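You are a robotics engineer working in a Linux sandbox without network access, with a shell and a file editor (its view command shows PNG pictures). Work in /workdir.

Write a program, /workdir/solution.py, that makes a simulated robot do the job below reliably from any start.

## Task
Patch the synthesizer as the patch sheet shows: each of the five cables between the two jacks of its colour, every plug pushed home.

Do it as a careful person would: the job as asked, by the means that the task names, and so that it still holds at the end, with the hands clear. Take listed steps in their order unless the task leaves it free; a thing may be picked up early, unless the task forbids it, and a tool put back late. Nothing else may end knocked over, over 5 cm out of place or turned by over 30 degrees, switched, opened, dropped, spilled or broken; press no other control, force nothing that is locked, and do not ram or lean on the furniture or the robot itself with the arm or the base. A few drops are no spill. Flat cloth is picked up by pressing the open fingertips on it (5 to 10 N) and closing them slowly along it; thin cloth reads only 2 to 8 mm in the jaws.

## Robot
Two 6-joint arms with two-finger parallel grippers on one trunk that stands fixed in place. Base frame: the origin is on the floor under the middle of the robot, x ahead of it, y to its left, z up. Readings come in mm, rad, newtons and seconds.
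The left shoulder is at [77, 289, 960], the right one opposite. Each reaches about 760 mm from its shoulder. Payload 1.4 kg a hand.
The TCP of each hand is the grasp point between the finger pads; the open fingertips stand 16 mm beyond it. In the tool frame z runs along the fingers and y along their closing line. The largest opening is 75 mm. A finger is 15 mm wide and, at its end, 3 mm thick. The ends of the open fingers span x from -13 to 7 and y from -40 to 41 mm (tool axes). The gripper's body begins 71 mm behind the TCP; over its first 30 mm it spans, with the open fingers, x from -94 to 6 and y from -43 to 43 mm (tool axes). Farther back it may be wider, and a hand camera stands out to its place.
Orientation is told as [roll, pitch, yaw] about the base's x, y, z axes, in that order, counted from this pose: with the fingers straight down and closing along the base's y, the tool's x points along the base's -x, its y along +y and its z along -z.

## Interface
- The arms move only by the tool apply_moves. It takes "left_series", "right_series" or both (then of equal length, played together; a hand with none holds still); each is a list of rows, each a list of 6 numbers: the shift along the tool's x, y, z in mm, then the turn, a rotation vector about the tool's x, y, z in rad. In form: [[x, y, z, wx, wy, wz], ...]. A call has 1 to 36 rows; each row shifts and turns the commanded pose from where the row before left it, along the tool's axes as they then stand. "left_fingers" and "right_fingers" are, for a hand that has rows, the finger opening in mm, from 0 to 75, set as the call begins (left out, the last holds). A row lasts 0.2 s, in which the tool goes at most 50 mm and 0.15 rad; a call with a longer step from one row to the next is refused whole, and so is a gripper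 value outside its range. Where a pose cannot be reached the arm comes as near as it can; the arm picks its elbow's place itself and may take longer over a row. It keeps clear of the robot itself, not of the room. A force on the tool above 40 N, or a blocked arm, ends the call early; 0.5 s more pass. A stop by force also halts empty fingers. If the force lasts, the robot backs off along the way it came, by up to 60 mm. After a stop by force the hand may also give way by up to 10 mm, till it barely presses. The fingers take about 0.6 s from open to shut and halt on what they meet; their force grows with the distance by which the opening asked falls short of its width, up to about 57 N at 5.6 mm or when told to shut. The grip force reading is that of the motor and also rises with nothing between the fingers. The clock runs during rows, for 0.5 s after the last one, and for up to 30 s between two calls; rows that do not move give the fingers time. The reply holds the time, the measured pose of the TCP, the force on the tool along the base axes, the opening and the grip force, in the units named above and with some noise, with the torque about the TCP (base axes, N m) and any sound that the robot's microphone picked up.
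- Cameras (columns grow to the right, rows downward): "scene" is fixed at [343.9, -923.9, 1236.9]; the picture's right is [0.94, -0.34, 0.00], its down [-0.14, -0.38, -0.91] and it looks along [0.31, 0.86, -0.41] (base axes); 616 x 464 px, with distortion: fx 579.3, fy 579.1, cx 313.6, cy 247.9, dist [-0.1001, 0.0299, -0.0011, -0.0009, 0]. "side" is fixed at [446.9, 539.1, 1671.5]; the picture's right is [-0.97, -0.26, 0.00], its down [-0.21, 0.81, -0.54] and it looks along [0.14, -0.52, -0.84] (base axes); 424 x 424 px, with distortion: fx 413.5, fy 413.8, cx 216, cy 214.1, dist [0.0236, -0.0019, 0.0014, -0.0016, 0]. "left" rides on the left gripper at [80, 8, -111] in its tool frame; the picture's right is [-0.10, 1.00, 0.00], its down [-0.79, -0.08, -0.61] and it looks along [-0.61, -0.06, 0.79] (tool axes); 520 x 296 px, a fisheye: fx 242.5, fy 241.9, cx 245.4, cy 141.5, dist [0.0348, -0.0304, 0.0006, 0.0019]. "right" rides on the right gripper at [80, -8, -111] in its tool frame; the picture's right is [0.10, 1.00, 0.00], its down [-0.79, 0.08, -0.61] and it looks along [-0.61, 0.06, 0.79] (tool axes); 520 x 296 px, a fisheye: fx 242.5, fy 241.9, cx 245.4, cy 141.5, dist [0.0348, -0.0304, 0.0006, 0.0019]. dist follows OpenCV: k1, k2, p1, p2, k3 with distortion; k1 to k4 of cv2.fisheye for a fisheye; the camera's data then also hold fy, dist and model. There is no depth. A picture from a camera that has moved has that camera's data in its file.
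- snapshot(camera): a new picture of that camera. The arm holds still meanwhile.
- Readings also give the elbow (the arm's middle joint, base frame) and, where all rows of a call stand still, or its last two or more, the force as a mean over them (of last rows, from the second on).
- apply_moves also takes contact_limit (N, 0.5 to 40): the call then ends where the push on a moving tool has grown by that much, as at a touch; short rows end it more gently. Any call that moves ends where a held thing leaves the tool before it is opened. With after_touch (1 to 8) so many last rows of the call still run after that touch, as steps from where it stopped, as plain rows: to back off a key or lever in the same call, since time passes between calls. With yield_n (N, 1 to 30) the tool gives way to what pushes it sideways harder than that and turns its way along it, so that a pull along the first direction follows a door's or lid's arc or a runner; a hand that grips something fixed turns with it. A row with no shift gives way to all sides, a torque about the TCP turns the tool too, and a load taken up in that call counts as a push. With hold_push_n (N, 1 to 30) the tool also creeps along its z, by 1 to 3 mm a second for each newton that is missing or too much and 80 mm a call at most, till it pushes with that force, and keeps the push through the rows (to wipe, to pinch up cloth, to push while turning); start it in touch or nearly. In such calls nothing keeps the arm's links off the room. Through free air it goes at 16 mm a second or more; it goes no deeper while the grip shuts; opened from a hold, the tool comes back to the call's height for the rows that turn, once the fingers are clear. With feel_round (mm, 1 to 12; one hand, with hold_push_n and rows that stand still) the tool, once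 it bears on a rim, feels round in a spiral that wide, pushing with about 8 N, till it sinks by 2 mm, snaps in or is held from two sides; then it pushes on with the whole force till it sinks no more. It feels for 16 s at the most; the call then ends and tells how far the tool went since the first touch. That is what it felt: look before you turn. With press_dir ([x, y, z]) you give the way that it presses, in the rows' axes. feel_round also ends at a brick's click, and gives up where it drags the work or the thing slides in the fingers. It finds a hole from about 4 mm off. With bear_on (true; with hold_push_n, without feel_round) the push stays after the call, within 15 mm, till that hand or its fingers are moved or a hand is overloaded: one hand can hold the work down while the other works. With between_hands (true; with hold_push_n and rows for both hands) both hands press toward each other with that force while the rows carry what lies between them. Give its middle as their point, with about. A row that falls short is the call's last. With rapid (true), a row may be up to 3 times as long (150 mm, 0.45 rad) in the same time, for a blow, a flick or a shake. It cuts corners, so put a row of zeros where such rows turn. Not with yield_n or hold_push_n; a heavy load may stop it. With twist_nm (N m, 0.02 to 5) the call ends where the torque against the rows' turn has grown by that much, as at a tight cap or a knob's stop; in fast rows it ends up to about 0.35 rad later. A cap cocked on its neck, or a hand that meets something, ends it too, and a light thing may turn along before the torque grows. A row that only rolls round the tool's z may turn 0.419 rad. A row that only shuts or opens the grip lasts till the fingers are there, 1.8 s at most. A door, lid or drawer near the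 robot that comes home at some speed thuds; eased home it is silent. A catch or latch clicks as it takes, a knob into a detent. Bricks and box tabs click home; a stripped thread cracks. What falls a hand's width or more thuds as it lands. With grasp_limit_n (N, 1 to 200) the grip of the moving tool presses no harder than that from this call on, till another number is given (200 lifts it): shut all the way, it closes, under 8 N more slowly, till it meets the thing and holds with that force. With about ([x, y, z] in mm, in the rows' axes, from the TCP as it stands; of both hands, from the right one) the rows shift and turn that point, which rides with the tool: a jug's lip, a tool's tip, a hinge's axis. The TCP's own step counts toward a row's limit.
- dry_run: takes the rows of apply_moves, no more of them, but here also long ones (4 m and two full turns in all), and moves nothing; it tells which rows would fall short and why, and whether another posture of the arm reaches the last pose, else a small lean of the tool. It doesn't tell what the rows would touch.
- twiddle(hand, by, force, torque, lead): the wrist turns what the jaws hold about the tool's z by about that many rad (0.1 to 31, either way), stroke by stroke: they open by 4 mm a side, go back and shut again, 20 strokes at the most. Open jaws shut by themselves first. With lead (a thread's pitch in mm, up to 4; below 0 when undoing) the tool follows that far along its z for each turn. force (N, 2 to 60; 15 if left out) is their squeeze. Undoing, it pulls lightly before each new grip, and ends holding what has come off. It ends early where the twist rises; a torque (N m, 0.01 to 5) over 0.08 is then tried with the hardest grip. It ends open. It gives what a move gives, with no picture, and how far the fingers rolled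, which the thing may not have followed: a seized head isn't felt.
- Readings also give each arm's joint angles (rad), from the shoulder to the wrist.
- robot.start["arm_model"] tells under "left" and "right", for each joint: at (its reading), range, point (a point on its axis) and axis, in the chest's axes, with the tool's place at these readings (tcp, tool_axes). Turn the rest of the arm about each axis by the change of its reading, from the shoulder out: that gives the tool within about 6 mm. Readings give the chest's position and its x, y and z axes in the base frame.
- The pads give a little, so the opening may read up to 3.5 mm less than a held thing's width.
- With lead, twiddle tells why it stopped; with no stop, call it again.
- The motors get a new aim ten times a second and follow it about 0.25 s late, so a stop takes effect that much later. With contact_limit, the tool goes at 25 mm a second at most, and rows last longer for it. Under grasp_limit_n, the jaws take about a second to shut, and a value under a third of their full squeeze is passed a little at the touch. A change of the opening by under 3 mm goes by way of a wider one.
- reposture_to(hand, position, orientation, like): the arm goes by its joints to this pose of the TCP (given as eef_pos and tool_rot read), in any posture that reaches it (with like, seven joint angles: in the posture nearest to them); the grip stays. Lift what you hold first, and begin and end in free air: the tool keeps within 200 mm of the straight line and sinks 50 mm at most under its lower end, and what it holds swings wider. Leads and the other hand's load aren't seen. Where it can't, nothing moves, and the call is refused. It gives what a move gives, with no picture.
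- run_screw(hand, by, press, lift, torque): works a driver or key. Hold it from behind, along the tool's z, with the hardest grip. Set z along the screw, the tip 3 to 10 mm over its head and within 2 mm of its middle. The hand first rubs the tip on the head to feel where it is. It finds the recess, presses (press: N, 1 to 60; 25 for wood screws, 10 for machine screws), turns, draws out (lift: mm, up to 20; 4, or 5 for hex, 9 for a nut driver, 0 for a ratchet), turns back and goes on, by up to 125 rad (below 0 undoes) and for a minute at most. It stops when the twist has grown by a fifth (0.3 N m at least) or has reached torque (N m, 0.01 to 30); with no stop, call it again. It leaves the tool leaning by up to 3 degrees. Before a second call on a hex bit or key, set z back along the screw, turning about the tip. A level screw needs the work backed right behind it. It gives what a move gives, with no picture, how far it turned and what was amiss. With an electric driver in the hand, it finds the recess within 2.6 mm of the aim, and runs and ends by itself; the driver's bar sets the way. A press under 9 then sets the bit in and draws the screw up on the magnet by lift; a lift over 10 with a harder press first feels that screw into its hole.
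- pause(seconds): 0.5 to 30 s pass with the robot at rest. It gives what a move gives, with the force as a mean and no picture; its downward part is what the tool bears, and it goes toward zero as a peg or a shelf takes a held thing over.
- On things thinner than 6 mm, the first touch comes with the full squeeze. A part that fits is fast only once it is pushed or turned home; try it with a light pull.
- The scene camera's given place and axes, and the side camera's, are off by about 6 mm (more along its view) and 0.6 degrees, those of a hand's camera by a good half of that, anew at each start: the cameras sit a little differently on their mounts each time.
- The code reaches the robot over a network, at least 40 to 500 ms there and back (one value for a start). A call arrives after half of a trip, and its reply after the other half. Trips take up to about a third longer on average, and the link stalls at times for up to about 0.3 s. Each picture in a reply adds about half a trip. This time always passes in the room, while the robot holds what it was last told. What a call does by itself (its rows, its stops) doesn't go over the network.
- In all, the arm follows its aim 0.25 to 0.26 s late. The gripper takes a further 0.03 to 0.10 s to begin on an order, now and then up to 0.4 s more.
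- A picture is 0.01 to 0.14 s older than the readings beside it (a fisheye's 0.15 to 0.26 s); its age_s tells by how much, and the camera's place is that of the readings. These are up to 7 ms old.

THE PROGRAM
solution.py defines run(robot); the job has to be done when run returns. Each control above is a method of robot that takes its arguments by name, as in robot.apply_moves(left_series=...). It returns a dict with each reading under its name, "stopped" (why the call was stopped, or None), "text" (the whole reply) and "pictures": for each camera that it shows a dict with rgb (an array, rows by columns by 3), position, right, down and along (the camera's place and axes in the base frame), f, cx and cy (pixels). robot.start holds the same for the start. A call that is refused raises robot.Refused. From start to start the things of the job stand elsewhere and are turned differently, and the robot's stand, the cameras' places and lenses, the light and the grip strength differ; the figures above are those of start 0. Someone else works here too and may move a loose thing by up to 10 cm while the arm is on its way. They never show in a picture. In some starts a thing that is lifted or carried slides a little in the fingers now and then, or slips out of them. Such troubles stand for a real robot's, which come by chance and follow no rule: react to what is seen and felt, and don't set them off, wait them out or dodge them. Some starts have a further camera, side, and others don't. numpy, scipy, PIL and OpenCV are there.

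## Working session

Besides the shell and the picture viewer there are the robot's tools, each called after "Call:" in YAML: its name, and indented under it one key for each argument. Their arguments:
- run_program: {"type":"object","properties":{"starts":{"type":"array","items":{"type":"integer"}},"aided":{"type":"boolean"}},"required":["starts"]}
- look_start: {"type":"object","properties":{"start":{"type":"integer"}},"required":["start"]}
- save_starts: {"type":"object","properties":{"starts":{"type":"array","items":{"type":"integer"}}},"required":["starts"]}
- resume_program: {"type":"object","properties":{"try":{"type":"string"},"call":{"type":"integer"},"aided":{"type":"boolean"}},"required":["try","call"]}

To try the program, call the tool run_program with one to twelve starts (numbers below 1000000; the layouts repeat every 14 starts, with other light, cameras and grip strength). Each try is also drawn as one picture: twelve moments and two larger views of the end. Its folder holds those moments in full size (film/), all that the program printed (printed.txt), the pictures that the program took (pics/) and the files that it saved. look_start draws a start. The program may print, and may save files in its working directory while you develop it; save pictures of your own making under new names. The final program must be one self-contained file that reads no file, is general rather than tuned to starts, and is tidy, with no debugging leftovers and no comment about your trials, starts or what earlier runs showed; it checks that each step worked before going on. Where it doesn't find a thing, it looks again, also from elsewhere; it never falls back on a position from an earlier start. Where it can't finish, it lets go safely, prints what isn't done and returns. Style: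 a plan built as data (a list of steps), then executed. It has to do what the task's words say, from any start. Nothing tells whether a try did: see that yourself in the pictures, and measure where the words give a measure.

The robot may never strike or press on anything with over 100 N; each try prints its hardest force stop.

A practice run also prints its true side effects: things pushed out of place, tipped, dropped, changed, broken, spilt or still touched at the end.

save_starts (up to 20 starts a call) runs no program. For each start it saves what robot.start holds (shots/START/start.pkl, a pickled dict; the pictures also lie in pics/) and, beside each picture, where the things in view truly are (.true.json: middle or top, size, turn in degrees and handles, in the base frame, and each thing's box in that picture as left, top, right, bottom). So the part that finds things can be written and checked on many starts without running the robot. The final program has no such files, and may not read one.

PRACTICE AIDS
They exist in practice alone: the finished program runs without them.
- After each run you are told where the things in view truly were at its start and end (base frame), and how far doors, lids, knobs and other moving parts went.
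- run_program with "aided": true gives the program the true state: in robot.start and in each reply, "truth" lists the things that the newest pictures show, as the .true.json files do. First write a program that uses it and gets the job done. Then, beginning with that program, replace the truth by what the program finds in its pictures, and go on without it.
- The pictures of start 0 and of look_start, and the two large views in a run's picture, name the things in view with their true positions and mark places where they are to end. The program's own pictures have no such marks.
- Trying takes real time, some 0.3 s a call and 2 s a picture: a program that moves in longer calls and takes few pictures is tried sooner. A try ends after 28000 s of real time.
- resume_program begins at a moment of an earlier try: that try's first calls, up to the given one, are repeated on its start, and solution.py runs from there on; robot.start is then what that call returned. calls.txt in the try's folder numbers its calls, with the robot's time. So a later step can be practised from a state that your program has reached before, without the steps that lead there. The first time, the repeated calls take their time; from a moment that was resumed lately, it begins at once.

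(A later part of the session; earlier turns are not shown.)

```bash
cd /workdir; cat src/f_plan.py src/z_run.py
```

```text
# ---------------------------------------------------------------- grasps
# A plug's pose has its origin at the pin's tip and its z axis toward the cable. In a grasp its y axis is the
# closing line, and lean is the angle from the pin to the fingers (above 0 with the camera on the pin's side).

FINGERS_FROM = 24.  # from the pin's tip to where the fingers begin
STEEP = rad(60)
SEATING_LEANS = range(45, 81, 5)
NARROW, WIDE = 20., 28.
HANGING_LEG = 210.  # how far the plugs hang below the middle of their cable
LANE = 70.  # how far apart the plugs of a cable are laid

Seat = namedtuple("Seat", "cost turn mouth")


def plug_pose(tip, back, roll=0.):
    """With no roll, the y axis is level and the x axis points down."""
    across = unit(np.cross(UP, back)) if abs(back[2]) < .999 else np.array([0., 1., 0.])
    across = rot(np.asarray(back) * roll) @ across
    return Pose(tip, np.array([np.cross(across, back), across, back]).T)


@functools.lru_cache(maxsize=1000)
def in_hand(lean, bite=PLUG_RADIUS):
    """A plug's pose in the tool frame when the fingertips reach past its axis by bite."""
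    axes, side = rot([0, np.pi + lean, 0]), np.sign(lean)
    corners = finger_corners(1, 0)[0] @ axes
    return Pose(axes @ [side * ((side * corners[:, 0]).max() - bite), 0, corners[:, 2].min() - FINGERS_FROM], axes)


def fingertips(opening):
    return np.concatenate([finger_corners(side, opening)[0] for side in (-1, 1)])


def tips_at(point, axes):
    """The tool's pose with these axes that has the lowest part of the shut fingertips at this point."""
    tips = fingertips(0) @ axes.T
    return Pose(point - tips[tips[:, 2] < tips[:, 2].min() + .5].mean(0), axes)


class Touch:
    """A pose of a hand with its fingertips on the ground, or height above it."""

    def __init__(self, bench, arm, tool, opening, cost=0., height=0., away=UP):
        self.bench, self.arm, self.tool, self.opening = bench, arm, tool, opening
        self.cost, self.height, self.away = cost, height, away

    def hover(self, height=40.):
        """A pose to come from and to go back to, pitched as little as the wrist allows; or None."""
        outward = heading(azimuth(self.tool.p - SHOULDER[self.arm.hand]))
        for pitch, way in itertools.product(rad([0, 6, 12, 18]), (-self.tool.R[:, 2], self.away, UP)):
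            pose = Pose(self.tool.p + height * way, rot(pitch * np.cross(outward, UP)) @ self.tool.R)
            if (way[2] > .3 and self.bench.can_take(self.arm, pose, self.opening)
                    and min(self.bench.clearance(self.arm, pose, self.opening)) > 3):
                return pose
        return None


class Grasp(Touch):
    """A way for an arm to take a plug where it lies; the closing jaws turn the plug by skew.

    Where the plug is off the ground the fingers go deeper, by spare at most; the lower finger keeps nearer to it.
    """

    def __init__(self, bench, arm, plug, lean, roll=0., skew=0., spare=0.):
        self.plug, self.lean, self.roll, self.skew, self.spare, self.direct = plug, lean, roll, skew, spare, False
        self.point, back = plug.at(FINGERS_FROM + 5), rot([0, 0, skew]) @ plug.back
        pose = plug_pose(self.point - (FINGERS_FROM + 5) * back, back, roll + np.pi * (lean < 0))
        tool = pose @ in_hand(lean).inv()
        height = (tool @ fingertips(2 * PLUG_RADIUS))[:, 2].min() - min(bench.ground(self.point), plug.lowest())
        self.bite = PLUG_RADIUS + min(height, 0) / max(abs(pose.R[2, 0]), .3)
        self.deeper = min(max(height, 0) / max(-tool.R[2, 2], .3), spare)
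        self.held = in_hand(lean, round(self.bite, 1)).shifted([0, 0, -self.deeper])
        tool = (pose @ self.held.inv()).shifted(tool.R[:, 1] * np.clip(6 * tool.R[2, 1], -3, 3))
        super().__init__(bench, arm, tool, WIDE, 0., height + self.deeper * tool.R[2, 2], -np.sign(lean) * pose.R[:, 0])

    def again(self, plug):
        """The same grasp for a plug that lies a little differently."""
        grasp = Grasp(self.bench, self.arm, plug, self.lean, self.roll, self.skew, self.spare)
        grasp.opening, grasp.direct = self.opening, self.direct
        return grasp


class Planner(Sight):
    """Chooses how to take, lay down and put in plugs."""

    def room_for(self, touch, spare=3.):
        """The hand's least clearance at this touch; below 0 if the arm cannot take it."""
        arm = touch.arm
        if not self.can_take(arm, touch.tool, touch.opening, spare):
            return -1
        on_case = self.ground(touch.tool @ [0, 0, 16]) > self.mat
        tips, rest = self.clearance(arm, touch.tool.shifted(8 * on_case * UP), touch.opening)
        room = min(3 * tips - 6, rest - 5)
        return room if room < 0 or touch.hover() else -1

    # -- seating

    def seat_for(self, arm, held, jack, turns=rad(np.arange(-82.5, 83, 7.5)), slants=(0,)):
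        """The plug's best pose at the jack's mouth for this hold, with its cost; or None."""
        place, front, seats = self.panel @ jack_place(jack), azimuth(self.panel.R[:, 0]), []
        for slant, turn in itertools.product(slants, turns):
            mouth = Pose(place, rot([0, 0, front + turn]) @ rot([0, slant, 0]))
            home, entered, high = (mouth.shifted(h * UP) @ held.inv() for h in (HOME, ENTERED, 40))
            if self.can_take(arm, home, NARROW, 10, .1) and self.can_take(arm, high, NARROW, 5, .05):
                tips, rest = self.clearance(arm, entered, NARROW)
                if tips > 1.5 and rest > 1:
                    cost = abs(turn) + .7 * abs(arm.joints(home)[4]) + 8 / min(rest + 4, 25) + 5 / min(tips, 9)
                    seats.append(Seat(cost + 30 * abs(slant), turn, mouth))
        return min(seats, key=lambda seat: seat.cost, default=None)

    def seating_costs(self, jack):
        """What it costs to put a plug into this jack, for each hand and lean (degrees) that can."""
        seats = {(hand, lean): self.seat_for(arm, in_hand(rad(lean)), jack)
                 for hand, arm in self.arms.items() for lean in SEATING_LEANS}
        return {key: seat.cost + 2 * abs(rad(key[1]) - STEEP) for key, seat in seats.items() if seat}

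    # -- taking a plug

    def choose_grasp(self, plug, seating, clutter=np.zeros((0, 3))):
        """The best way to take a plug, or None. A direct grasp can go into the jack as it is."""
        flat, options, best = max(1 - 1.5 * abs(plug.back[2]), 0), [], None
        rolls = range(-45, 46, 5) if flat > .5 else range(-180, 180, 15)
        leans = [*SEATING_LEANS, *range(90, 141, 10), *range(-40, -141, -10)]
        for hand, lean, roll, skew in itertools.product(HANDS, leans, rolls, range(-36, 37, 12)):
            if norm(plug.middle - SHOULDER[hand]) < 800:
                cost = seating.get((hand, lean), 9 + abs(abs(lean) - 80) / 60) + abs(roll) * flat / 40 + abs(skew) / 15
                options.append((cost, hand, lean, roll, skew))
        for cost, hand, lean, roll, skew in sorted(options):
            if best and cost > best.cost:
                break
            arm, deepest = self.arms[hand], None
            for spare, (opening, extra) in itertools.product((7, 2, -2), ((WIDE, 0), (NARROW, 1.5))):
                grasp = Grasp(self, arm, plug, rad(lean), rad(roll), rad(skew), spare)
                grasp.opening, deepest = opening + abs(skew) / 6, deepest or grasp
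                bite = grasp.bite + min(spare, 0)
                grasp.direct = (hand, lean) in seating and bite > 3.5
                grasp.cost = cost + .7 * (PLUG_RADIUS - bite) + 7 * ((hand, lean) in seating and not grasp.direct)
                grasp.cost += extra + (deepest.deeper - grasp.deeper) / 6
                if grasp is deepest and (best and grasp.cost > best.cost or not self.can_take(arm, grasp.tool, opening)):
                    break
                room = self.room_for(grasp) if bite > .8 and not (best and grasp.cost > best.cost) else -1
                if room >= 0:
                    in_the_way = min(inside_hand(grasp.tool.inv() @ clutter, grasp.opening, 2.5).sum(), 30)
                    grasp.cost += in_the_way / 6 + 12 / (min(room, 20) + 3) - .5
                    best = grasp if best is None or grasp.cost < best.cost else best
        if best:  # DEV
            log(f"grasp {best.arm.hand} lean {np.degrees(best.lean):.0f} roll {np.degrees(best.roll):.0f} skew {np.degrees(best.skew):.0f} bite {best.bite:.1f} direct {best.direct} cost {best.cost:.1f} room {self.room_for(best):.1f} open {best.opening} deeper {best.deeper:.1f} clutter {inside_hand(best.tool.inv() @ clutter, best.opening, 2.5).sum()}/{len(clutter)}")  # DEV
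        return best

    def stages(self, seating, start, others, anchor=None, lane=None):
        """Places to lay a plug that comes from start, with their costs, such that it can be taken in a direct grasp.

        With an anchor, where its other end is seated, the plug should point away from there. With a lane, its
        cable comes along, the other plug so much nearer to the case, and no other cable may lie there.
        """
        options = []
        for x, y, turn in itertools.product(range(-55, 130, 20), range(-360, 361, 20), rad(np.arange(-180, 180, 15))):
            place = np.array([x, y, PLUG_RADIUS - PANEL_HEIGHT])
            plug = Plug(self.panel @ place, self.panel.R @ heading(turn))
            if lane:
                taken = np.array([[x, y], [x, y - np.sign(y) * lane], [x + 170, y - np.sign(y) * lane / 2]])
                cost = abs(turn) / 2 + abs(x + 25) / 20 + abs(y) / 100
            elif anchor is None:
                taken = place[:2] + np.outer([0, 90, 170], heading(turn)[:2])
                cost = abs(turn) + abs(x + 40) / 40 + abs(y) / 100
            else:
                taken, needed = place[:2] + np.outer([0, 30], heading(turn)[:2]), norm(plug.at(90) - anchor) + 70
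                cost = 1.5 * abs(wrap(azimuth(anchor - plug.middle) - azimuth(plug.back)))
                cost += abs(needed - 250) / 40 + 99 * (needed > 320)
            from_case = box_distance(taken, CASE[:, :2])
            cost += norm(plug.middle - start) / 200 + 60 / max(from_case[:-1].min() - 20, 1)
            cost += 99 * (box_distance(taken, MAT[:, :2]).max() > -12 or from_case[-1] < 20)
            if cost < 25 and len(others):
                room = cdist((self.panel.inv() @ others)[:, :2], taken).min()
                cost += max(70 - room, 0) / 10 + 99 * (lane is not None and room < 40)
            if cost < 60:
                options.append((cost, plug))
        for cost, plug in sorted(options, key=lambda option: option[0])[:1200]:
            for (hand, lean), extra in sorted(seating.items(), key=lambda item: item[1]):
                takes = (Grasp(self, self.arms[hand], plug, rad(lean), 0, skew) for skew in (0, -.25, .25))
                if all(self.room_for(take) > 3 for take in takes):
                    yield cost + extra, plug
                    break

    def choose_lay(self, arm, lean, stages):
        """The grasp in which to lay down a plug that is held with this lean, flat if that can be; or None."""
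        postures = [(0, 0), (0, -20), (0, 20), *itertools.product((30, 60), (0, -30, 30, -60, 60, -90, 90))]
        lays = []
        for count, (cost, plug) in enumerate(itertools.islice(stages, 150)):
            for rise, roll in rad(postures):
                middle = plug.middle + max(MIDDLE * np.sin(rise) + PIN_RADIUS - PLUG_RADIUS, 0) * UP
                lay = Grasp(self, arm, Plug(middle, plug.back + np.tan(rise) * UP), lean, roll)
                if self.room_for(lay) > 3:
                    lays.append((cost + 3 * rise + 2 * abs(roll), lay))
                    break
            if lays and count > 10 and min(lays, key=lambda option: option[0])[0] < cost + .5:
                break
        best = min(lays, key=lambda option: option[0], default=(0, None))
        if best[1]:  # DEV
            log(f"stage cost {best[0]:.1f} at {self.panel.inv() @ best[1].plug.middle} heading {np.degrees(azimuth(best[1].plug.back @ self.panel.R)):.0f} rise {np.degrees(np.arcsin(best[1].plug.back[2])):.0f} roll {np.degrees(best[1].roll):.0f}")  # DEV
        return best[1]

    # -- taking a cable

    def pinch_at(self, arm, point, tangent):
        """The best way to close the fingertips on a cable on the mat, or None."""
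        point, best = np.r_[point[:2], self.mat], None
        for turn in rad(np.arange(-60, 61, 7.5)):
            yaw = azimuth(point - SHOULDER[arm.hand]) + turn
            skew = np.arcsin(abs(np.cross(heading(yaw), tangent)[2]))
            for tilt in rad(np.arange(12, 57, 4)) if skew < rad(42) else ():
                touch = Touch(self, arm, tips_at(point, tool_axes(yaw, tilt)), WIDE)
                room = self.room_for(touch, 6)
                if room >= 3:
                    touch.cost = 2 * skew + tilt + 12 / (min(room, 20) + 3)
                    best = touch if best is None or touch.cost < best.cost else best
                    break
        return best

    def choose_pinch(self, points, tangents, off_middle):
        """The best way to take a cable near its middle, or None."""
        pinches = []
        for i, arm in itertools.product(np.flatnonzero(off_middle < 22), self.arms.values()):
            pinch = self.pinch_at(arm, points[i], tangents[i])
            if pinch:
                pinch.cost += off_middle[i] / 10
                pinches.append(pinch)
        best = min(pinches, key=lambda pinch: pinch.cost, default=None)
        if best:  # DEV
            log(f"pinch {best.arm.hand} at {self.panel.inv() @ best.tool @ [6, 0, 16]} tilt {np.degrees(np.arccos(-best.tool.R[2, 2])):.0f} yaw {np.degrees(azimuth(best.tool.R[:, 2])):.0f} cost {best.cost:.1f} room {self.room_for(best):.0f}")  # DEV
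        return best

    def choose_drag(self, points, off_middle):
        """Touches along which a fingertip, set down inside the bend of a cable, draws it nearer; or None."""
        options = []
        for i, arm, turn, length in itertools.product(np.flatnonzero(off_middle < 40), self.arms.values(),
                                                      rad(np.arange(-75, 76, 15)), (70, 100, 130)):
            shoulder, inward = SHOULDER[arm.hand], points[norm(points - points[i]) < 50].mean(0) - points[i]
            way = heading(azimuth(shoulder - points[i]) + turn)
            start, end = (np.r_[(points[i] + ahead * way)[:2], self.mat] for ahead in (-14, length))
            room = box_distance(self.panel.inv() @ np.linspace(start, end, 6), CASE).min()
            if (norm(points - start).min() > 11 and unit(inward) @ way < -.3 and room > 45
                    and box_distance((self.panel.inv() @ end)[:2], MAT[:, :2]) < -30 and norm(start - shoulder) < 755):
                cost = off_middle[i] / 15 + norm(start - shoulder) / 30 + norm(end - shoulder) / 20 + 150 / room + length / 60
                options.append((cost, arm, start, end))
        for _, arm, start, end in sorted(options, key=lambda option: option[0])[:120]:
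            outward = azimuth(start - SHOULDER[arm.hand])
            ways = itertools.product(rad([0, -15, 15]), rad(range(15, 66, 5)), rad(range(-80, 81, 20)))
            hooks = (tool_axes(outward + turn, tilt) @ rot([0, 0, roll])
                     for turn, tilt, roll in sorted(ways, key=lambda way: abs(way[0]) + way[1] + abs(way[2])))
            hooks = (axes for axes in hooks if self.room_for(Touch(self, arm, tips_at(start, axes), 0), 4) >= 0)
            for axes, upright in itertools.product(itertools.islice(hooks, 8), (.3, 0, .5)):
                path = [Touch(self, arm, tips_at(start + share * (end - start),
                                                 rot(share * upright * np.cross(UP, heading(outward))) @ axes), 0)
                        for share in np.linspace(0, 1, 16)]
                if all(self.room_for(touch) >= 0 for touch in path):
                    log(f"drag {arm.hand} from {self.panel.inv() @ start} to {self.panel.inv() @ end} tilt {np.degrees(np.arccos(-axes[2, 2])):.0f} roll {np.degrees(np.arcsin(axes[2, 1])):.0f} upright {upright}")  # DEV
                    return path
        return None

    def choose_lane(self, pinch, stages):
        """Poses along which a cable that hangs from this pinch is laid out, plugs first; or None."""
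        arm, tilt, lanes = pinch.arm, np.arccos(-pinch.tool.R[2, 2]), []
        for cost, plug in itertools.islice(stages, 60):
            first = np.r_[plug.at(-12)[:2], self.mat]
            for turn, more in itertools.product(rad([90, -90, 75, -75, 60, -60, 45, -45]), (0, .2, .4)):
                axes = rot(more * np.cross(plug.back, UP)) @ tool_axes(azimuth(plug.back) + turn, tilt)
                path = [tips_at(first + ahead * plug.back + (HANGING_LEG - ahead) * UP, axes) for ahead in range(-30, 180, 20)]
                path.append(path[-1].shifted(25 * plug.back - 8 * UP))
                if (all(self.can_take(arm, pose, WIDE) and min(self.clearance(arm, pose, WIDE)) > 12 for pose in path)
                        and Touch(self, arm, path[-1], WIDE).hover()):
                    lanes.append((cost + 4 * abs(np.cos(turn)) + 2 * more, plug, path))
                    break
        best = min(lanes, key=lambda lane: lane[0], default=None)
        if best:  # DEV
            log(f"lane cost {best[0]:.1f} at {self.panel.inv() @ best[1].middle} heading {np.degrees(azimuth(best[1].back @ self.panel.R)):.0f} yaw {np.degrees(azimuth(best[2][0].R[:, 2])):.0f}")  # DEV
        return best and best[1:]


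# ---------------------------------------------------------------- the plan

Step = namedtuple("Step", "text action colour jack")
MOST_TRIES = 18  # for each cable


def prepare(bench):
    """Find the synthesizer, calibrate both arms on it, see where the cables lie and read the sheet."""
    first_views = [bench.picture(name) for name in bench.fixed]
    bench.find_panel(first_views)
    for arm in bench.arms.values():
        bench.calibrate(arm)
    bench.settle_frames()
    bench.patch = bench.read_sheet(first_views + bench.survey())


def loose_end(bench, colour):
    """About where a cable's loose plugs lie (panel frame)."""
    return np.mean([bench.panel.inv() @ plug.middle for plug in bench.lying[colour]] or [np.zeros(3)], 0)


def cable_order(bench):
    """The cables of one side, the inner one first; then any behind the synthesizer; then those of the other side.

    The first side is one that is much nearer to its arm, or else that toward which the plugs behind lie.
    """
    places = {colour: loose_end(bench, colour) for colour in bench.patch}
    behind = [colour for colour in places if abs(places[colour][1]) < CASE[1, 1]]
    beside = sorted((colour for colour in places if colour not in behind), key=lambda colour: abs(places[colour][1]))

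    def reach(side):
        distances = [norm(bench.panel @ places[colour] - SHOULDER[HANDS[side < 0]]) for colour in beside if side * places[colour][1] > 0]
        return min(distances, default=999) - 90 * any(side * places[colour][1] > 0 for colour in behind)

    side = min((1, -1), key=reach)
    return list(dict.fromkeys([colour for colour in beside if side * places[colour][1] > 0] + behind + beside))


def make_plan(bench, order):
    """The steps that are left: cable by cable, the nearer jack first; but an IN jack waits for the OUT jack it would bar."""
    wanted, plan = {}, []
    for colour in order:
        side = np.sign(loose_end(bench, colour)[1])
        for jack in sorted(bench.patch[colour], key=lambda jack: -side * jack_place(jack)[1]):
            if jack not in bench.home:
                wanted[jack] = colour
    while wanted:
        jack = next(jack for jack in wanted if jack[0] == "OUT" or ("OUT", jack[1]) not in wanted)
        colour = wanted.pop(jack)
        plan.append(Step(f"a {colour} plug into {jack[0]} jack {jack[1] + 1}", bench.plug_in, colour, jack))
    return plan


def postpone(bench, order, colour):
    """Let the next unfinished cable go first."""
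    later = [other for other in order[order.index(colour) + 1:] if not bench.home.issuperset(bench.patch[other])]
    if later:
        order.remove(colour)
        order.insert(order.index(later[0]) + 1, colour)


def carry_out(bench, plan, order, tries):
    """Do the steps in turn, till one does not end with its plug home and all earlier ones still so."""
    for step in plan:
        checkpoint(bench, order, tries)  # DEV
        log("=========", step.text)  # DEV
        tries[step.colour] += 1
        try:
            step.action(step.colour, step.jack)
        except Trouble as trouble:
            log("TROUBLE", trouble)  # DEV
            print(f"{step.text}: {trouble}")
            bench.recover(step.colour, step.jack)
            bench.setbacks[step.colour] += 1
            if isinstance(trouble, Blocked) or bench.setbacks[step.colour] % 5 == 0:
                postpone(bench, order, step.colour)
        if tries[step.colour] >= MOST_TRIES:
            order.remove(step.colour)
            return
        if not bench.review() or step.jack not in bench.home:
            return


def work(bench, order, tries):
    while plan := make_plan(bench, order):
        carry_out(bench, plan, order, tries)
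        if not make_plan(bench, order):
            bench.free_hands()
            bench.review()


def run(robot):
    bench = Patcher(robot)
    try:
        prepare(bench)
        work(bench, cable_order(bench), Counter())
    except Trouble as trouble:
        print(trouble)
        bench.free_hands()
    left = [step.text for step in make_plan(bench, list(bench.patch))]
    print("Not done: " + "; ".join(left or ["the whole patch"]) if left or not bench.patch else "All plugs are home.")
```

```bash
cd /workdir; sed -n 1,310p src/g_work.py
```

```text
# ---------------------------------------------------------------- the work

# Places round the synthesizer to look at for loose plugs (panel frame).
ZONES = np.array([[-30, 280, -45], [-30, -280, -45], [175, -20, -45], [0, 0, 10], [-105, 0, -45],
                  [130, 260, -45], [130, -260, -45]])
# Where a sheet that stands behind the mat has its drawing.
SHEET = np.array([[400 + z / 2, y, z] for y in range(-240, 241, 60) for z in (20, 100, 180)])
HANGING = 420.  # how high a plug is lifted for its whole cable to hang
# How a held plug may differ from what is expected: shifts along its axes, then its axis toward its x and y.
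HOLD_SPREAD = np.array([3, 2.5, 5, .15, .03])
# Where the pin is tried, one try after the other (mm from the jack's middle).
PROBES = ((0, 0, 0), (0, 0, 0), (-1.3, 0, 0), (0, 1.3, 0), (0, -1.3, 0), (1.3, 0, 0))


def differs(eyes, spot, views):
    """From 0 to 1, how much a look from these eyes adds to the earlier looks at the spot."""
    angles = [np.arccos(np.clip(unit(eyes - spot) @ unit(view.pose.p - spot), -1, 1)) for view in views]
    return np.min([np.ones(len(eyes))] + [(angle / rad(45)) ** 2 for angle in angles], 0)


class Patcher(Planner):
    """Finds, takes and seats plugs."""

    def __init__(self, robot):
        super().__init__(robot)
        self.patch = {}  # the two jacks of each colour
        self.lying = {colour: [] for colour in COLOURS}  # where loose plugs were last seen
        self.strewn = {}  # points along each cable that has not been touched yet
        self.home, self.doubted = set(), set()  # the jacks whose plugs snapped in; those that may have popped since
        self.held, self.spread = None, None  # the held plug's pose in the tool frame, and how unsure that is
        self.setbacks, self.moves = Counter(), Counter()  # for each colour: failed steps, and times it was laid anew
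        self.dragged = False  # whether the last thing done to a whole cable was to drag it

    # -- finding

    def look_at(self, spot, views):
        """Add a picture of a spot on the table to these views, from a new direction."""
        earlier = [view for view in views if self.in_sight(view, spot[None])[0] and norm(view.pose.p - spot) < 380]

        def worth(eyes, jacks):
            steepness = np.minimum(unit(eyes - spot)[:, 2] / .7, 1) ** 2
            return differs(eyes, spot, earlier) * steepness * (1 + np.minimum(jacks, 6) / 8) / np.maximum(norm(eyes - spot), 230)

        view = self.view_from_best(self.arms.values(), spot, worth)
        if view:
            views.append(view)

    def sheet_views(self):
        """Pictures in which the patch sheet may show: from the fixed cameras, then from the hands."""
        for arm in self.arms.values():
            self.park(arm)
        yield from map(self.picture, self.fixed)
        for y, arm in itertools.product((0, 100, -100, 200, -200), self.arms.values()):
            poses = [self.panel @ Pose([x, y, z], tool_axes(rad(yaw), rad(tilt))) for x, z, yaw, tilt in itertools.product(
                (40, -40, -120), (130, 200), range(-60, 61, 10), (45, 60, 75))]
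            poses = [pose for pose in poses if self.can_take(arm, pose, 12, 10, .1) and min(self.clearance(arm, pose, 12)) > 40]
            poses.sort(key=lambda pose: -in_open_view(arm.lens, arm.lens.project(self.panel @ SHEET, pose @ arm.camera), 8).sum())
            self.park(self.other(arm))
            path = poses and self.route(arm, poses[0], 12)
            if path:
                arm.play(path, rest=2)
                yield self.picture(arm.hand)

    def read_sheet(self, views):
        """The two jacks of each colour."""
        patch = next(filter(None, map(read_drawing, itertools.chain(views, self.sheet_views()))), None)
        if patch is None:
            raise Trouble("the patch sheet cannot be read")
        return patch

    def survey(self):
        views = []
        for spot in self.panel @ ZONES[[0, 2, 1]]:
            for _ in range(2):
                self.look_at(spot, views)
        for colour in COLOURS:
            self.lying[colour] = self.loose_plugs(views, colour)
            self.strewn[colour] = self.cable_on_mat(views, colour, 1)[0]
            check_lying(self, colour, self.lying[colour])  # DEV
        for colour in COLOURS:
            if not self.lying[colour]:
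                with contextlib.suppress(Trouble):
                    self.locate(colour)
        return views

    def locate(self, colour):
        """Look for a colour's loose plugs: where they were last seen, then all round. Gives the pictures."""
        spots, views = list(self.panel @ ZONES), []
        if self.lying[colour]:
            last = np.mean([plug.middle for plug in self.lying[colour]], 0)
            spots = [last] + sorted(spots, key=lambda spot: norm(spot - last))
        for spot in spots:
            for _ in range(2):
                self.look_at(spot, views)
            plugs = self.loose_plugs(views[-6:], colour)
            if plugs and (plugs[-1].evidence < 1.25 or len(plugs) == 1 and self.anchor(colour) is None):
                self.look_at(plugs[-1].middle, views)
                plugs = self.loose_plugs(views[-6:], colour)
            plugs = [plug for plug in plugs if plug.evidence > 1.1]
            check_lying(self, colour, plugs)  # DEV
            if plugs:
                self.lying[colour] = plugs
                return views[-6:]
        raise Trouble(f"no loose {colour} plug is in sight")

    def trace(self, colour, views):
        """Points along a loose cable, its direction at each, and about how far each is from its middle."""
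        ends = [plug.middle for plug in self.lying[colour]]
        for least in (1, 2):
            points, tangents = self.cable_on_mat(views, colour, least)
            from_ends = cdist(points, ends).min(1)
            if least == 1 and len(points):
                for _ in range(2):
                    self.look_at(points[from_ends.argmax()], views)
        log("trace", len(points), len(points) and (from_ends.max(), self.panel.inv() @ points[from_ends.argmax()]))  # DEV
        return points, tangents, max(from_ends.max(initial=0), 150) - from_ends

    def anchor(self, colour):
        """Where a plug of this colour is seated, or None."""
        return next((self.panel @ jack_place(jack) for jack in self.seated if self.seated[jack] == colour), None)

    def stages_for(self, colour, seating, start, lane=None):
        """The places to lay a plug of this colour, clear of the other loose plugs and their cables."""
        others = [plug.at(s) for other in COLOURS for plug in self.lying[other] for s in range(0, 200, 30)
                  if other != colour or lane is None and s < 60 and norm(plug.middle - start) > 45]
        others += [point for other in self.strewn if other != colour for point in self.strewn[other]]
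        return self.stages(seating, start, np.array(others), self.anchor(colour), lane)

    # -- taking and laying down

    def refit(self, grasp, colour):
        """The grasp, corrected by a look from the hand that hovers over the plug."""
        before = grasp.plug
        view = self.picture(grasp.arm.hand)
        view.doubt = .3

        def prior(plug):
            return np.r_[(plug.middle - before.middle) / [3, 3, 1], (plug.back - before.back) / [.15, .15, .05]]

        windows = [Window(view, colour, self.panel, before.middle)]
        plug = fit_plug(windows, before, prior)
        evidence = plug_evidence(windows, plug)
        log(f"refit by {plug.middle - before.middle} turn {np.degrees(wrap(azimuth(plug.back) - azimuth(before.back))):.0f} evidence {evidence:.2f} {windows[0].agreement(plug)}")  # DEV
        if evidence < 0:
            raise Trouble("the plug is no longer where it was seen")
        refitted = grasp.again(plug)
        fits = evidence > .3 and self.can_take(grasp.arm, refitted.tool, grasp.opening, 0, 0) and refitted.hover()
        return refitted if fits else grasp

    def set_down(self, touch, force):
        """Bring the hand from its hover to a touch. Gives the shift that the command needs there."""
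        arm, hover = touch.arm, touch.hover()
        near = touch.tool.nudged(.2 * hover.minus(touch.tool))
        arm.line(near, step=10, rest=2)
        trim = .7 * (near.p - arm.pose.p) * [1, 1, 0]
        if arm.joints(touch.tool.shifted(trim - 2 * UP), 0, 0) is None:
            trim = np.zeros(3)
        target = touch.tool.shifted(trim)
        if touch.height < 1.5:
            target = arm.pressing(target.shifted(-2 * UP), [0, 0, 16], force)
        with contextlib.suppress(Trouble):
            arm.line(target, step=4, rest=2)
        log("set down off by", arm.pose.minus(touch.tool) * [1, 1, 1, 57, 57, 57])  # DEV
        return trim

    def take(self, grasp, colour):
        """Pick a plug up."""
        arm, plug = grasp.arm, grasp.plug
        self.park(self.other(arm))
        self.travel(arm, grasp.hover(), fingers=grasp.opening)
        grasp = self.refit(grasp, colour)
        self.set_down(grasp, 3)
        arm.grip(0)
        if not 7 < arm.opening < 14:
            opening = arm.opening
            self.let_go(arm, grasp.opening, grasp.hover())
            raise Trouble(f"the plug's body is not in the jaws (they read {opening:.1f} mm)")
        self.holder, self.trail = arm, [grasp.hover()]
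        self.held, self.spread = grasp.held, HOLD_SPREAD * (1 + grasp.deeper / 13)
        self.lying[colour] = [other for other in self.lying[colour] if other is not plug] or [plug]
        self.strewn.pop(colour, None)
        arm.line(grasp.hover(), step=15, rest=2)
        check_hand(self, arm, colour, grasp.held)  # DEV
        self.check_grip()

    def check_grip(self):
        if not 7 < self.holder.opening < 14:
            raise Trouble("the plug has slipped")

    def lean(self):
        """The angle from the held plug's pin to the fingers."""
        return np.arctan2(-self.held.R[0, 2], -self.held.R[2, 2])

    def let_go(self, arm, opening, backoff):
        arm.grip(opening)
        self.holder = self.held = None
        arm.line(backoff, step=12)

    def lay(self, lay, colour):
        """Lay the held plug down."""
        self.travel(lay.arm, lay.hover(), load=self.held.p)
        self.check_grip()
        self.set_down(lay, 1)
        self.let_go(lay.arm, NARROW, lay.hover())
        self.lying[colour] = [lay.plug]
        film(self)  # DEV

    def bring_along(self, lay):
        """Lift the held plug till its cable hangs, and lay the other plug out beside the place for this one."""
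        arm, y = self.holder, (self.panel.inv() @ lay.plug.middle)[1]
        lifted = self.raised(arm, arm.pose, self.mat + HANGING - arm.pose.p[2], 12)
        self.travel(arm, lifted)
        film(self)  # DEV
        for x, lane, lower in ((150, 0, 0), (-50, LANE, 0), (-50, LANE, 55), (0, LANE, 105), (60, LANE, 160), (110, LANE, 210)):
            place = self.panel @ [x, y - np.sign(y) * lane, HANGING - PANEL_HEIGHT - lower]
            hanging_from = lay.plug.at(PLUG_LENGTH + 45)
            self.travel(arm, self.raised(arm, lay.tool.shifted(place - hanging_from), 0, 12))
            arm.play([], rest=8 if x < 0 else 1)
            film(self)  # DEV

    def holds_cable(self, arm, colour):
        """Whether the jaws feel a cable, or the hand's camera sees it right at the fingertips."""
        if arm.opening > .6:
            return True
        view = self.picture(arm.hand)
        spots = arm.pose @ np.array(list(itertools.product(range(-4, 9, 2), range(-6, 7, 2), range(14, 24, 2))))
        log("holds", view.sample(view.colour(colour), view.project(spots)).mean())  # DEV
        return view.sample(view.colour(colour), view.project(spots)).mean() > .1

    def lay_by_the_middle(self, pinch, lane, colour):
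        """Lift a loose cable by its middle and lay it out where its plugs are easy to take."""
        arm, (plug, path) = pinch.arm, lane
        self.park(self.other(arm))
        self.travel(arm, pinch.hover(), fingers=pinch.opening)
        self.set_down(pinch, 6)
        film(self, arm)  # DEV
        arm.grip(0)
        self.holder, self.trail = arm, [pinch.hover()]
        self.strewn.pop(colour, None)
        arm.line(pinch.hover(), step=10, rest=2)
        for pose in (pinch.tool, path[0]):
            self.travel(arm, self.raised(arm, pose, HANGING_LEG + 100 + self.mat - pose.p[2], 0))
            film(self)  # DEV
            if not self.holds_cable(arm, colour):
                self.holder = None
                raise Trouble("the cable does not hang from the fingertips")
        self.lying[colour] = [plug]
        arm.line(path[0], step=15, rest=12)
        film(self)  # DEV
        arm.follow(path[1:], 15, rest=2)
        film(self)  # DEV
        self.let_go(arm, WIDE, Touch(self, arm, path[-1], WIDE).hover())
        film(self)  # DEV

    def drag(self, path):
        """Slide the shut fingertips over the mat, and a cable with them."""
        arm = path[0].arm
        self.park(self.other(arm))
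        self.travel(arm, path[0].hover(), fingers=0)
        trim = self.set_down(path[0], 2)
        film(self, arm)  # DEV
        arm.play([arm.pressing(touch.tool.shifted(trim - 2 * UP), [0, 0, 16], 2) for touch in path[1:]], rest=2)
        film(self, arm)  # DEV
        arm.line(path[-1].hover(), step=8)

    def move_whole_cable(self, colour, seating, grasp, views):
        """Take one step toward laying a loose cable out beside the synthesizer, by its middle or by a plug."""
        points, tangents, off_middle = self.trace(colour, views)
        pinch, drag = self.choose_pinch(points, tangents, off_middle), None
        if pinch is None or pinch.cost > 2.4 - self.setbacks[colour] / 5 and not self.dragged:
            drag = self.choose_drag(points, off_middle)
        touch = pinch or drag and drag[-1]
        lane = touch and self.choose_lane(touch, self.stages_for(colour, seating, touch.tool.p, 0))
        lay = grasp and self.choose_lay(grasp.arm, grasp.lean, self.stages_for(colour, seating, grasp.point, LANE))
        self.dragged = bool(lane and drag)
        if self.dragged:
            self.drag(drag)
        elif lane and not (lay and self.setbacks[colour] % 3 == 2):
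            self.lay_by_the_middle(pinch, lane, colour)
            self.moves[colour] += 1
        elif lay and (grasp.bite > 2.3 or self.setbacks[colour]):
            self.take(grasp, colour)
            self.bring_along(lay)
            self.lay(lay, colour)
            self.moves[colour] += 1
        else:
            raise Blocked(f"no hand gets at the {colour} cable")

    def fetch(self, colour, jack):
        """Take a plug so that it can go into the jack, or else make that easier. Tells whether a plug is held."""
        views, seating, place = self.locate(colour), self.seating_costs(jack), self.panel @ jack_place(jack)
        for plug, own in itertools.product(self.lying[colour], self.patch[colour]):
            if plug.back[2] > .8 and norm(self.panel.inv() @ plug.tip - jack_place(own) - ENTERED * UP) < 10:
                self.seated[own] = colour
                return False
        grasps = [self.choose_grasp(plug, seating, self.clutter(views, plug)) for plug in self.lying[colour]]
        grasp = min(filter(None, grasps), key=lambda g: g.cost + norm(g.point - place) / 12, default=None)
        awkward = not all(g and g.bite > 3.5 for g in grasps) or (self.panel.inv() @ grasp.point)[0] > CASE[1, 0] and not grasp.direct
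        if self.anchor(colour) is None and awkward and (self.moves[colour] < 3 or grasp is None):
            self.move_whole_cable(colour, seating, grasp, views)
            return False
        if grasp and grasp.direct:
            self.take(grasp, colour)
            return True
        lay = grasp and self.choose_lay(grasp.arm, grasp.lean, self.stages_for(colour, seating, grasp.point))
        if lay:
            self.take(grasp, colour)
            self.lay(lay, colour)
```

```bash
cd /workdir; sed -n 311,600p src/g_work.py
```

```text
        elif self.anchor(colour) is not None and self.setbacks[colour] > 1:
            self.unplug(colour, seating)
        else:
            raise Blocked(f"no hand gets at the {colour} plug")
        return False

    # -- seating

    def watch(self, arm, spot, views):
        """A picture of a spot just over the panel from this arm, as much from the side as the others allow."""
        def worth(eyes, jacks):
            way = unit(eyes - spot)
            value = differs(eyes, spot, views) * np.minimum(jacks, 8) * (jacks > 4) * norm(way[:, :2]) ** 2
            if self.holder:
                value *= .3 + abs(way @ self.holder.pose.R[:, 1])
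            return value * np.clip((way[:, 2] - .15) / .2, 0, 1) / norm(eyes - spot)

        return self.view_from_best([arm], spot, worth)

    def fit_hold(self, colour, view, outlines, spread):
        """Fit the held plug to a new picture and to earlier outlines. Gives the outlines that show it."""
        self.check_grip()
        if view is None or view.doubt > 1.5:
            return outlines
        tried = outlines + [Outline(view, colour, self.holder.pose, self.held)]
        held, shown = fit_upright(tried, self.held, FINGERS_FROM + 6, spread)
        axis = held.R[:, 2]  # DEV
        log(f"hold {held.p} was {self.held.p} lean {np.degrees(np.arctan2(-axis[0], -axis[2])):.1f} side {np.degrees(axis[1]):.1f} {shown} from {self.panel.inv() @ view.pose.p}")  # DEV
        if not shown[-1]:
            return outlines
        self.held = held
        check_hand(self, self.holder, colour, held, False)  # DEV
        return list(itertools.compress(tried, shown))

    def measure_hold(self, colour):
        """Find how the plug sits in the hand, from two looks of the other. Gives the outlines."""
        arm, views, outlines = self.holder, [], []
        for _ in range(4):
            view = self.watch(self.other(arm), arm.pose @ self.held @ [0, 0, PIN + 2], views)
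            views += [view] if view else []
            outlines = self.fit_hold(colour, view, outlines, self.spread)
            if len(outlines) > 1:
                break
        if not outlines:
            raise Trouble("the plug does not show in the hand")
        return outlines

    def line_up(self, colour, mouth, outlines):
        """Bring the pin just over the jack, as the other hand's camera sees it. Gives the shift that the command needs."""
        arm, trim = self.holder, 0.
        for _ in range(3):
            trim = arm.approach(mouth.shifted(5 * UP) @ self.held.inv(), UP, .6, trim)
            before = self.held
            self.fit_hold(colour, self.look(self.other(arm)), outlines[:-1], HOLD_SPREAD / 2)
            if norm(((arm.pose @ self.held.p) - (arm.pose @ before.p))[:2]) < .6:
                break
        return trim

    def enter(self, mouth, trim):
        """Let the pin down into the jack, lightly. Tells whether it is in."""
        arm = self.holder
        tool = (mouth @ self.held.inv()).shifted(trim)
        arm.play([arm.pressing(tool.shifted(h * UP), self.held.p, max(-h / 2.5, 0)) for h in (3, 1, -1, -3, -5, -7)], rest=3)
        log("enter tip", arm.pose @ self.held.p - mouth.p, arm.force)  # DEV
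        return (arm.pose @ self.held.p - mouth.p)[2] < -4.8 and arm.force[2] < 8

    def push(self, mouth, most):
        """Push the entered plug straight down, harder and harder, up to this force. Tells whether it snapped."""
        arm, held, before = self.holder, self.held, self.ear.home
        entered = arm.pose @ held.p

        def at(height):
            return Pose([*entered[:2], mouth.p[2] + height], mouth.R) @ held.inv()

        for force in range(5, most + 1, 3):
            depth = max((arm.pose @ held.p - mouth.p)[2] - 1.5, HOME - 3)
            arm.line(arm.pressing(at(depth), held.p, force), rest=3)
            log("push", force, "tip", arm.pose @ held.p - mouth.p, arm.force, self.ear.home - before)  # DEV
            if self.ear.home > before or norm(arm.force) > force + 10:
                break
        arm.line(at(max((arm.pose @ held.p - mouth.p)[2], HOME)), rest=2)
        return self.ear.home > before

    def grip_anew(self, mouth):
        """Take a fresh hold of the plug that stands in the jack, as steep as the arm allows. Gives the upright mouth."""
        arm, tip = self.holder, self.holder.pose @ self.held.p
        upright = Pose(mouth.p, rot([0, 0, azimuth(mouth.R[:, 0])]))
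        plug = Pose([*tip[:2], max(tip[2], mouth.p[2] + ENTERED - 2)], upright.R)
        for held in (in_hand(rad(lean)) for lean in (65, 70, 75, 80)):
            if all(self.can_take(arm, plug.shifted(h * UP) @ held.inv(), NARROW, 5, .08) for h in (0, HOME - ENTERED)):
                arm.line(arm.pose, rest=2)
                arm.grip(16)
                arm.line(plug @ held.inv(), step=4, rest=2)
                arm.line((plug @ held.inv()).shifted(.7 * (plug.p - arm.pose @ held.p)), rest=2)
                arm.grip(0)
                self.held = held
                log("regrip", arm.pose @ held.p - plug.p)  # DEV
                self.check_grip()
                return upright
        return mouth

    def push_home(self, mouth):
        """Push the entered plug till it snaps, with a fresh hold where it jams or the hand lacks room. Tells whether it did."""
        tips, rest = self.clearance(self.holder, mouth.shifted(HOME * UP) @ self.held.inv(), NARROW)
        snapped = self.push(mouth, 17 if tips > 2 and rest > 7 else 5)
        for most in (17, 17, 20):
            if not snapped:
                mouth = self.grip_anew(mouth)
                snapped = self.push(mouth, most)
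        self.withdraw()
        return snapped

    def withdraw(self):
        """Let go of a plug that stands in a jack."""
        arm = self.holder
        self.let_go(arm, NARROW, self.raised(arm, arm.pose @ Pose([0, 0, -22]), 6, NARROW))
        arm.line(self.raised(arm, arm.pose @ Pose([0, 0, -15]), 55, NARROW), step=20)

    def carry(self, colour, jack, target):
        """Take the held plug to a pose over its jack; over the top of the standing cables if its own spans them."""
        arm, anchor = self.holder, self.anchor(colour)
        self.park(self.other(arm))
        if anchor is not None and norm(anchor - self.panel @ jack_place(jack)) > 2 * PITCH < norm(target.p - arm.pose.p):
            for pose in (arm.pose, target):
                way = (pose.p - anchor) * [1, 1, 0]
                high = Pose(anchor + way * min(1, 190 / norm(way)) + 215 * UP, pose.R)
                self.travel(arm, self.raised(arm, high, 0, 12), load=self.held.p)
                film(self)  # DEV
        self.travel(arm, target, load=self.held.p)

    def insert(self, colour, jack):
        """Carry the held plug to its jack and push it in. Tells whether it snapped."""
        arm, slants = self.holder, rad([0, -2, 2, -4, 4, -6, 6])
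        for probe in PROBES:
            seat = self.seat_for(arm, self.held, jack, slants=slants)
            if seat is None:
                raise Trouble("the plug sits too badly in the hand to reach its jack")
            log("mouth turn", np.degrees(seat.turn), seat.cost)  # DEV
            over = seat.mouth.shifted(16 * UP) @ self.held.inv()
            if norm(over.p - arm.pose.p) > 25 or norm(over.minus(arm.pose)[3:]) > .3:
                self.carry(colour, jack, over.shifted(24 * UP))
            arm.line(over, step=8, rest=3)
            outlines = self.measure_hold(colour)
            measured = self.seat_for(arm, self.held, jack, seat.turn + rad([0, -7.5, 7.5]), slants)
            if measured is None or norm(measured.mouth.p - seat.mouth.p) > 5:
                continue
            mouth = measured.mouth.shifted(measured.mouth.R @ probe)
            if self.enter(mouth, self.line_up(colour, mouth, outlines)):
                self.seated[jack] = colour
                return self.push_home(mouth)
            arm.line(arm.pose.shifted(12 * UP), step=6)
        raise Trouble("the pin does not find the jack")

    def gap_at(self, views, jack, colour):
        """How far the plug in a jack stands from home, and the evidence that there is one."""
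        place, fits = self.panel @ jack_place(jack), []

        def prior(plug):
            return np.r_[(plug.tip - place)[:2] / .4, (plug.tip[2] - place[2] - HOME) / 8, plug.back[:2] / .05]

        windows = [Window(view, colour, self.panel, place + 18 * UP) for view in views]
        for gap in (0, 6):
            plug = fit_plug(windows, Plug(place + (HOME + MIDDLE + gap) * UP, UP), prior)
            fits.append((plug_evidence(windows, plug), plug.tip[2] - place[2] - HOME))
        evidence, gap = max(fits)
        log(f"gap {jack} {gap:.1f} evidence {evidence:.2f} of {len(views)}")  # DEV
        check_seat(self, jack, colour)  # DEV
        return gap, evidence

    def inspect(self, jack, views):
        """How far the plug in a jack stands from home; None if there is none. New pictures are added to views."""
        spot = self.panel @ jack_place(jack) + 8 * UP
        for arm in sorted(2 * list(self.arms.values()), key=lambda arm: norm(spot - SHOULDER[arm.hand])):
            if len(views) > 1:
                gap, evidence = self.gap_at(views, jack, self.seated[jack])
                if abs(evidence) > .7:
                    return gap if evidence > 0 else None
            view = self.watch(arm, spot, views)
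            views += [view] if view else []
        return None

    def take_seated(self, jack, gap):
        """Take hold of a plug that stands in its jack, so far from home. Gives the pose at the jack's mouth."""
        colour = self.seated.pop(jack)
        seating = self.seating_costs(jack)
        hand, lean = min(seating, key=seating.get, default=(None, None))
        seat = hand and self.seat_for(self.arms[hand], in_hand(rad(lean)), jack)
        self.seated[jack] = colour
        if seat is None:
            raise Blocked("no hand gets at the seated plug")
        arm, held = self.arms[hand], in_hand(rad(lean))
        tool = seat.mouth.shifted((HOME + gap) * UP) @ held.inv()
        self.park(self.other(arm))
        self.travel(arm, self.raised(arm, tool @ Pose([0, 0, -30]), 40, NARROW), fingers=NARROW + 2)
        arm.approach(tool, -tool.R[:, 2], 1.5)
        arm.grip(0)
        self.holder, self.held, self.trail = arm, held, [tool.shifted(50 * UP)]
        self.check_grip()
        return seat.mouth

    def push_again(self, jack):
        """Push home a plug that stands in its jack. Tells whether it snapped."""
        gap = self.inspect(jack, [])
        if gap is None:
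            self.lying[self.seated.pop(jack)] = [Plug(self.panel @ jack_place(jack), UP)]
            raise Trouble("the plug does not stand in its jack")
        return self.push_home(self.take_seated(jack, np.clip(gap, 2, 6)))

    def unplug(self, colour, seating):
        """Pull the seated plug of a cable whose other plug cannot be had, and lay the whole cable out anew."""
        jack = next(jack for jack in self.seated if self.seated[jack] == colour)
        self.take_seated(jack, 0)
        arm, tool, before = self.holder, self.holder.pose, self.ear.home
        lay = self.choose_lay(arm, self.lean(), self.stages_for(colour, seating, tool.p, LANE))
        for force in range(4, 25, 4) if lay else ():
            if self.ear.home == before:
                arm.line(arm.pressing(tool.shifted(4 * UP), self.held.p, -force), rest=2)
        if self.ear.home == before:
            arm.line(tool, rest=2)
            self.withdraw()
            raise Blocked(f"the {colour} cable cannot be laid out anew")
        self.home.discard(jack)
        del self.seated[jack]
        arm.line(self.raised(arm, tool, 50, 12), step=10)
        self.bring_along(lay)
        self.lay(lay, colour)

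    def plug_in(self, colour, jack):
        """One try at getting a plug of this colour home in this jack; it may end with the cable only laid better."""
        if jack in self.seated:
            done = self.push_again(jack) or jack in self.doubted
        elif self.fetch(colour, jack):
            done = self.insert(colour, jack)
        else:
            return
        if not done:
            raise Trouble("the plug does not snap in")
        self.home.add(jack)
        if self.home.issuperset(self.patch[colour]):
            self.lying[colour] = []

    # -- when something has gone wrong

    def review(self):
        """If plugs were heard to pop, find the likeliest and take them as no longer home. Tells whether all was well."""
        popped, views = len(self.home) - self.ear.home, []
        if popped > 0:
            gaps = {jack: self.inspect(jack, views) for jack in self.home}
            ranked = sorted(gaps, key=lambda jack: 99 if gaps[jack] is None else gaps[jack] - 50 * (jack in self.doubted))
            self.home.difference_update(ranked[-popped:])
            self.doubted.update(jack for jack in ranked[-popped:] if gaps[jack] is not None)
            log("POPPED", ranked[-popped:], gaps)  # DEV
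        return popped <= 0

    def recover(self, colour, jack):
        """After a step has failed: take a held plug back the way it came and lay it down, and clear the hands."""
        arm = self.holder
        if arm and self.held and 7 < arm.opening < 14 and jack not in self.seated:
            with contextlib.suppress(Trouble):
                self.park(self.other(arm))
                reached = np.argmin([norm(pose.p - arm.pose.p) for pose in self.trail])
                arm.follow(self.trail[reached::-1], 15)
                lay = self.choose_lay(arm, self.lean(), self.stages_for(colour, self.seating_costs(jack), arm.pose.p))
                if lay:
                    self.lay(lay, colour)
        if self.holder and self.held:
            self.lying[colour] = [Plug([*arm.pose.p[:2], self.ground(arm.pose.p)], UP)]
        self.free_hands()

    def lowered(self, arm):
        """The pose straight below the hand from which a thing that it lets go has no way to fall."""
        pose = arm.pose
        for lower in (arm.pose.shifted(-depth * UP) for depth in range(10, 500, 10)):
            if (not self.can_take(arm, lower, WIDE) or min(self.clearance(arm, lower, WIDE)) < 15
                    or lower.p[2] < self.ground(lower.p) + 40):
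                break
            pose = lower
        return pose

    def free_hands(self):
        arm = self.holder
        if arm:
            with contextlib.suppress(Trouble):
                arm.line(self.lowered(arm) if arm.opening > .4 else arm.pose, step=15)
                self.let_go(arm, WIDE, self.raised(arm, arm.pose @ Pose([0, 0, -20]), 20, WIDE))
            self.holder = self.held = None
        for arm in 2 * list(self.arms.values()):
            with contextlib.suppress(Trouble):
                self.park(arm)
```

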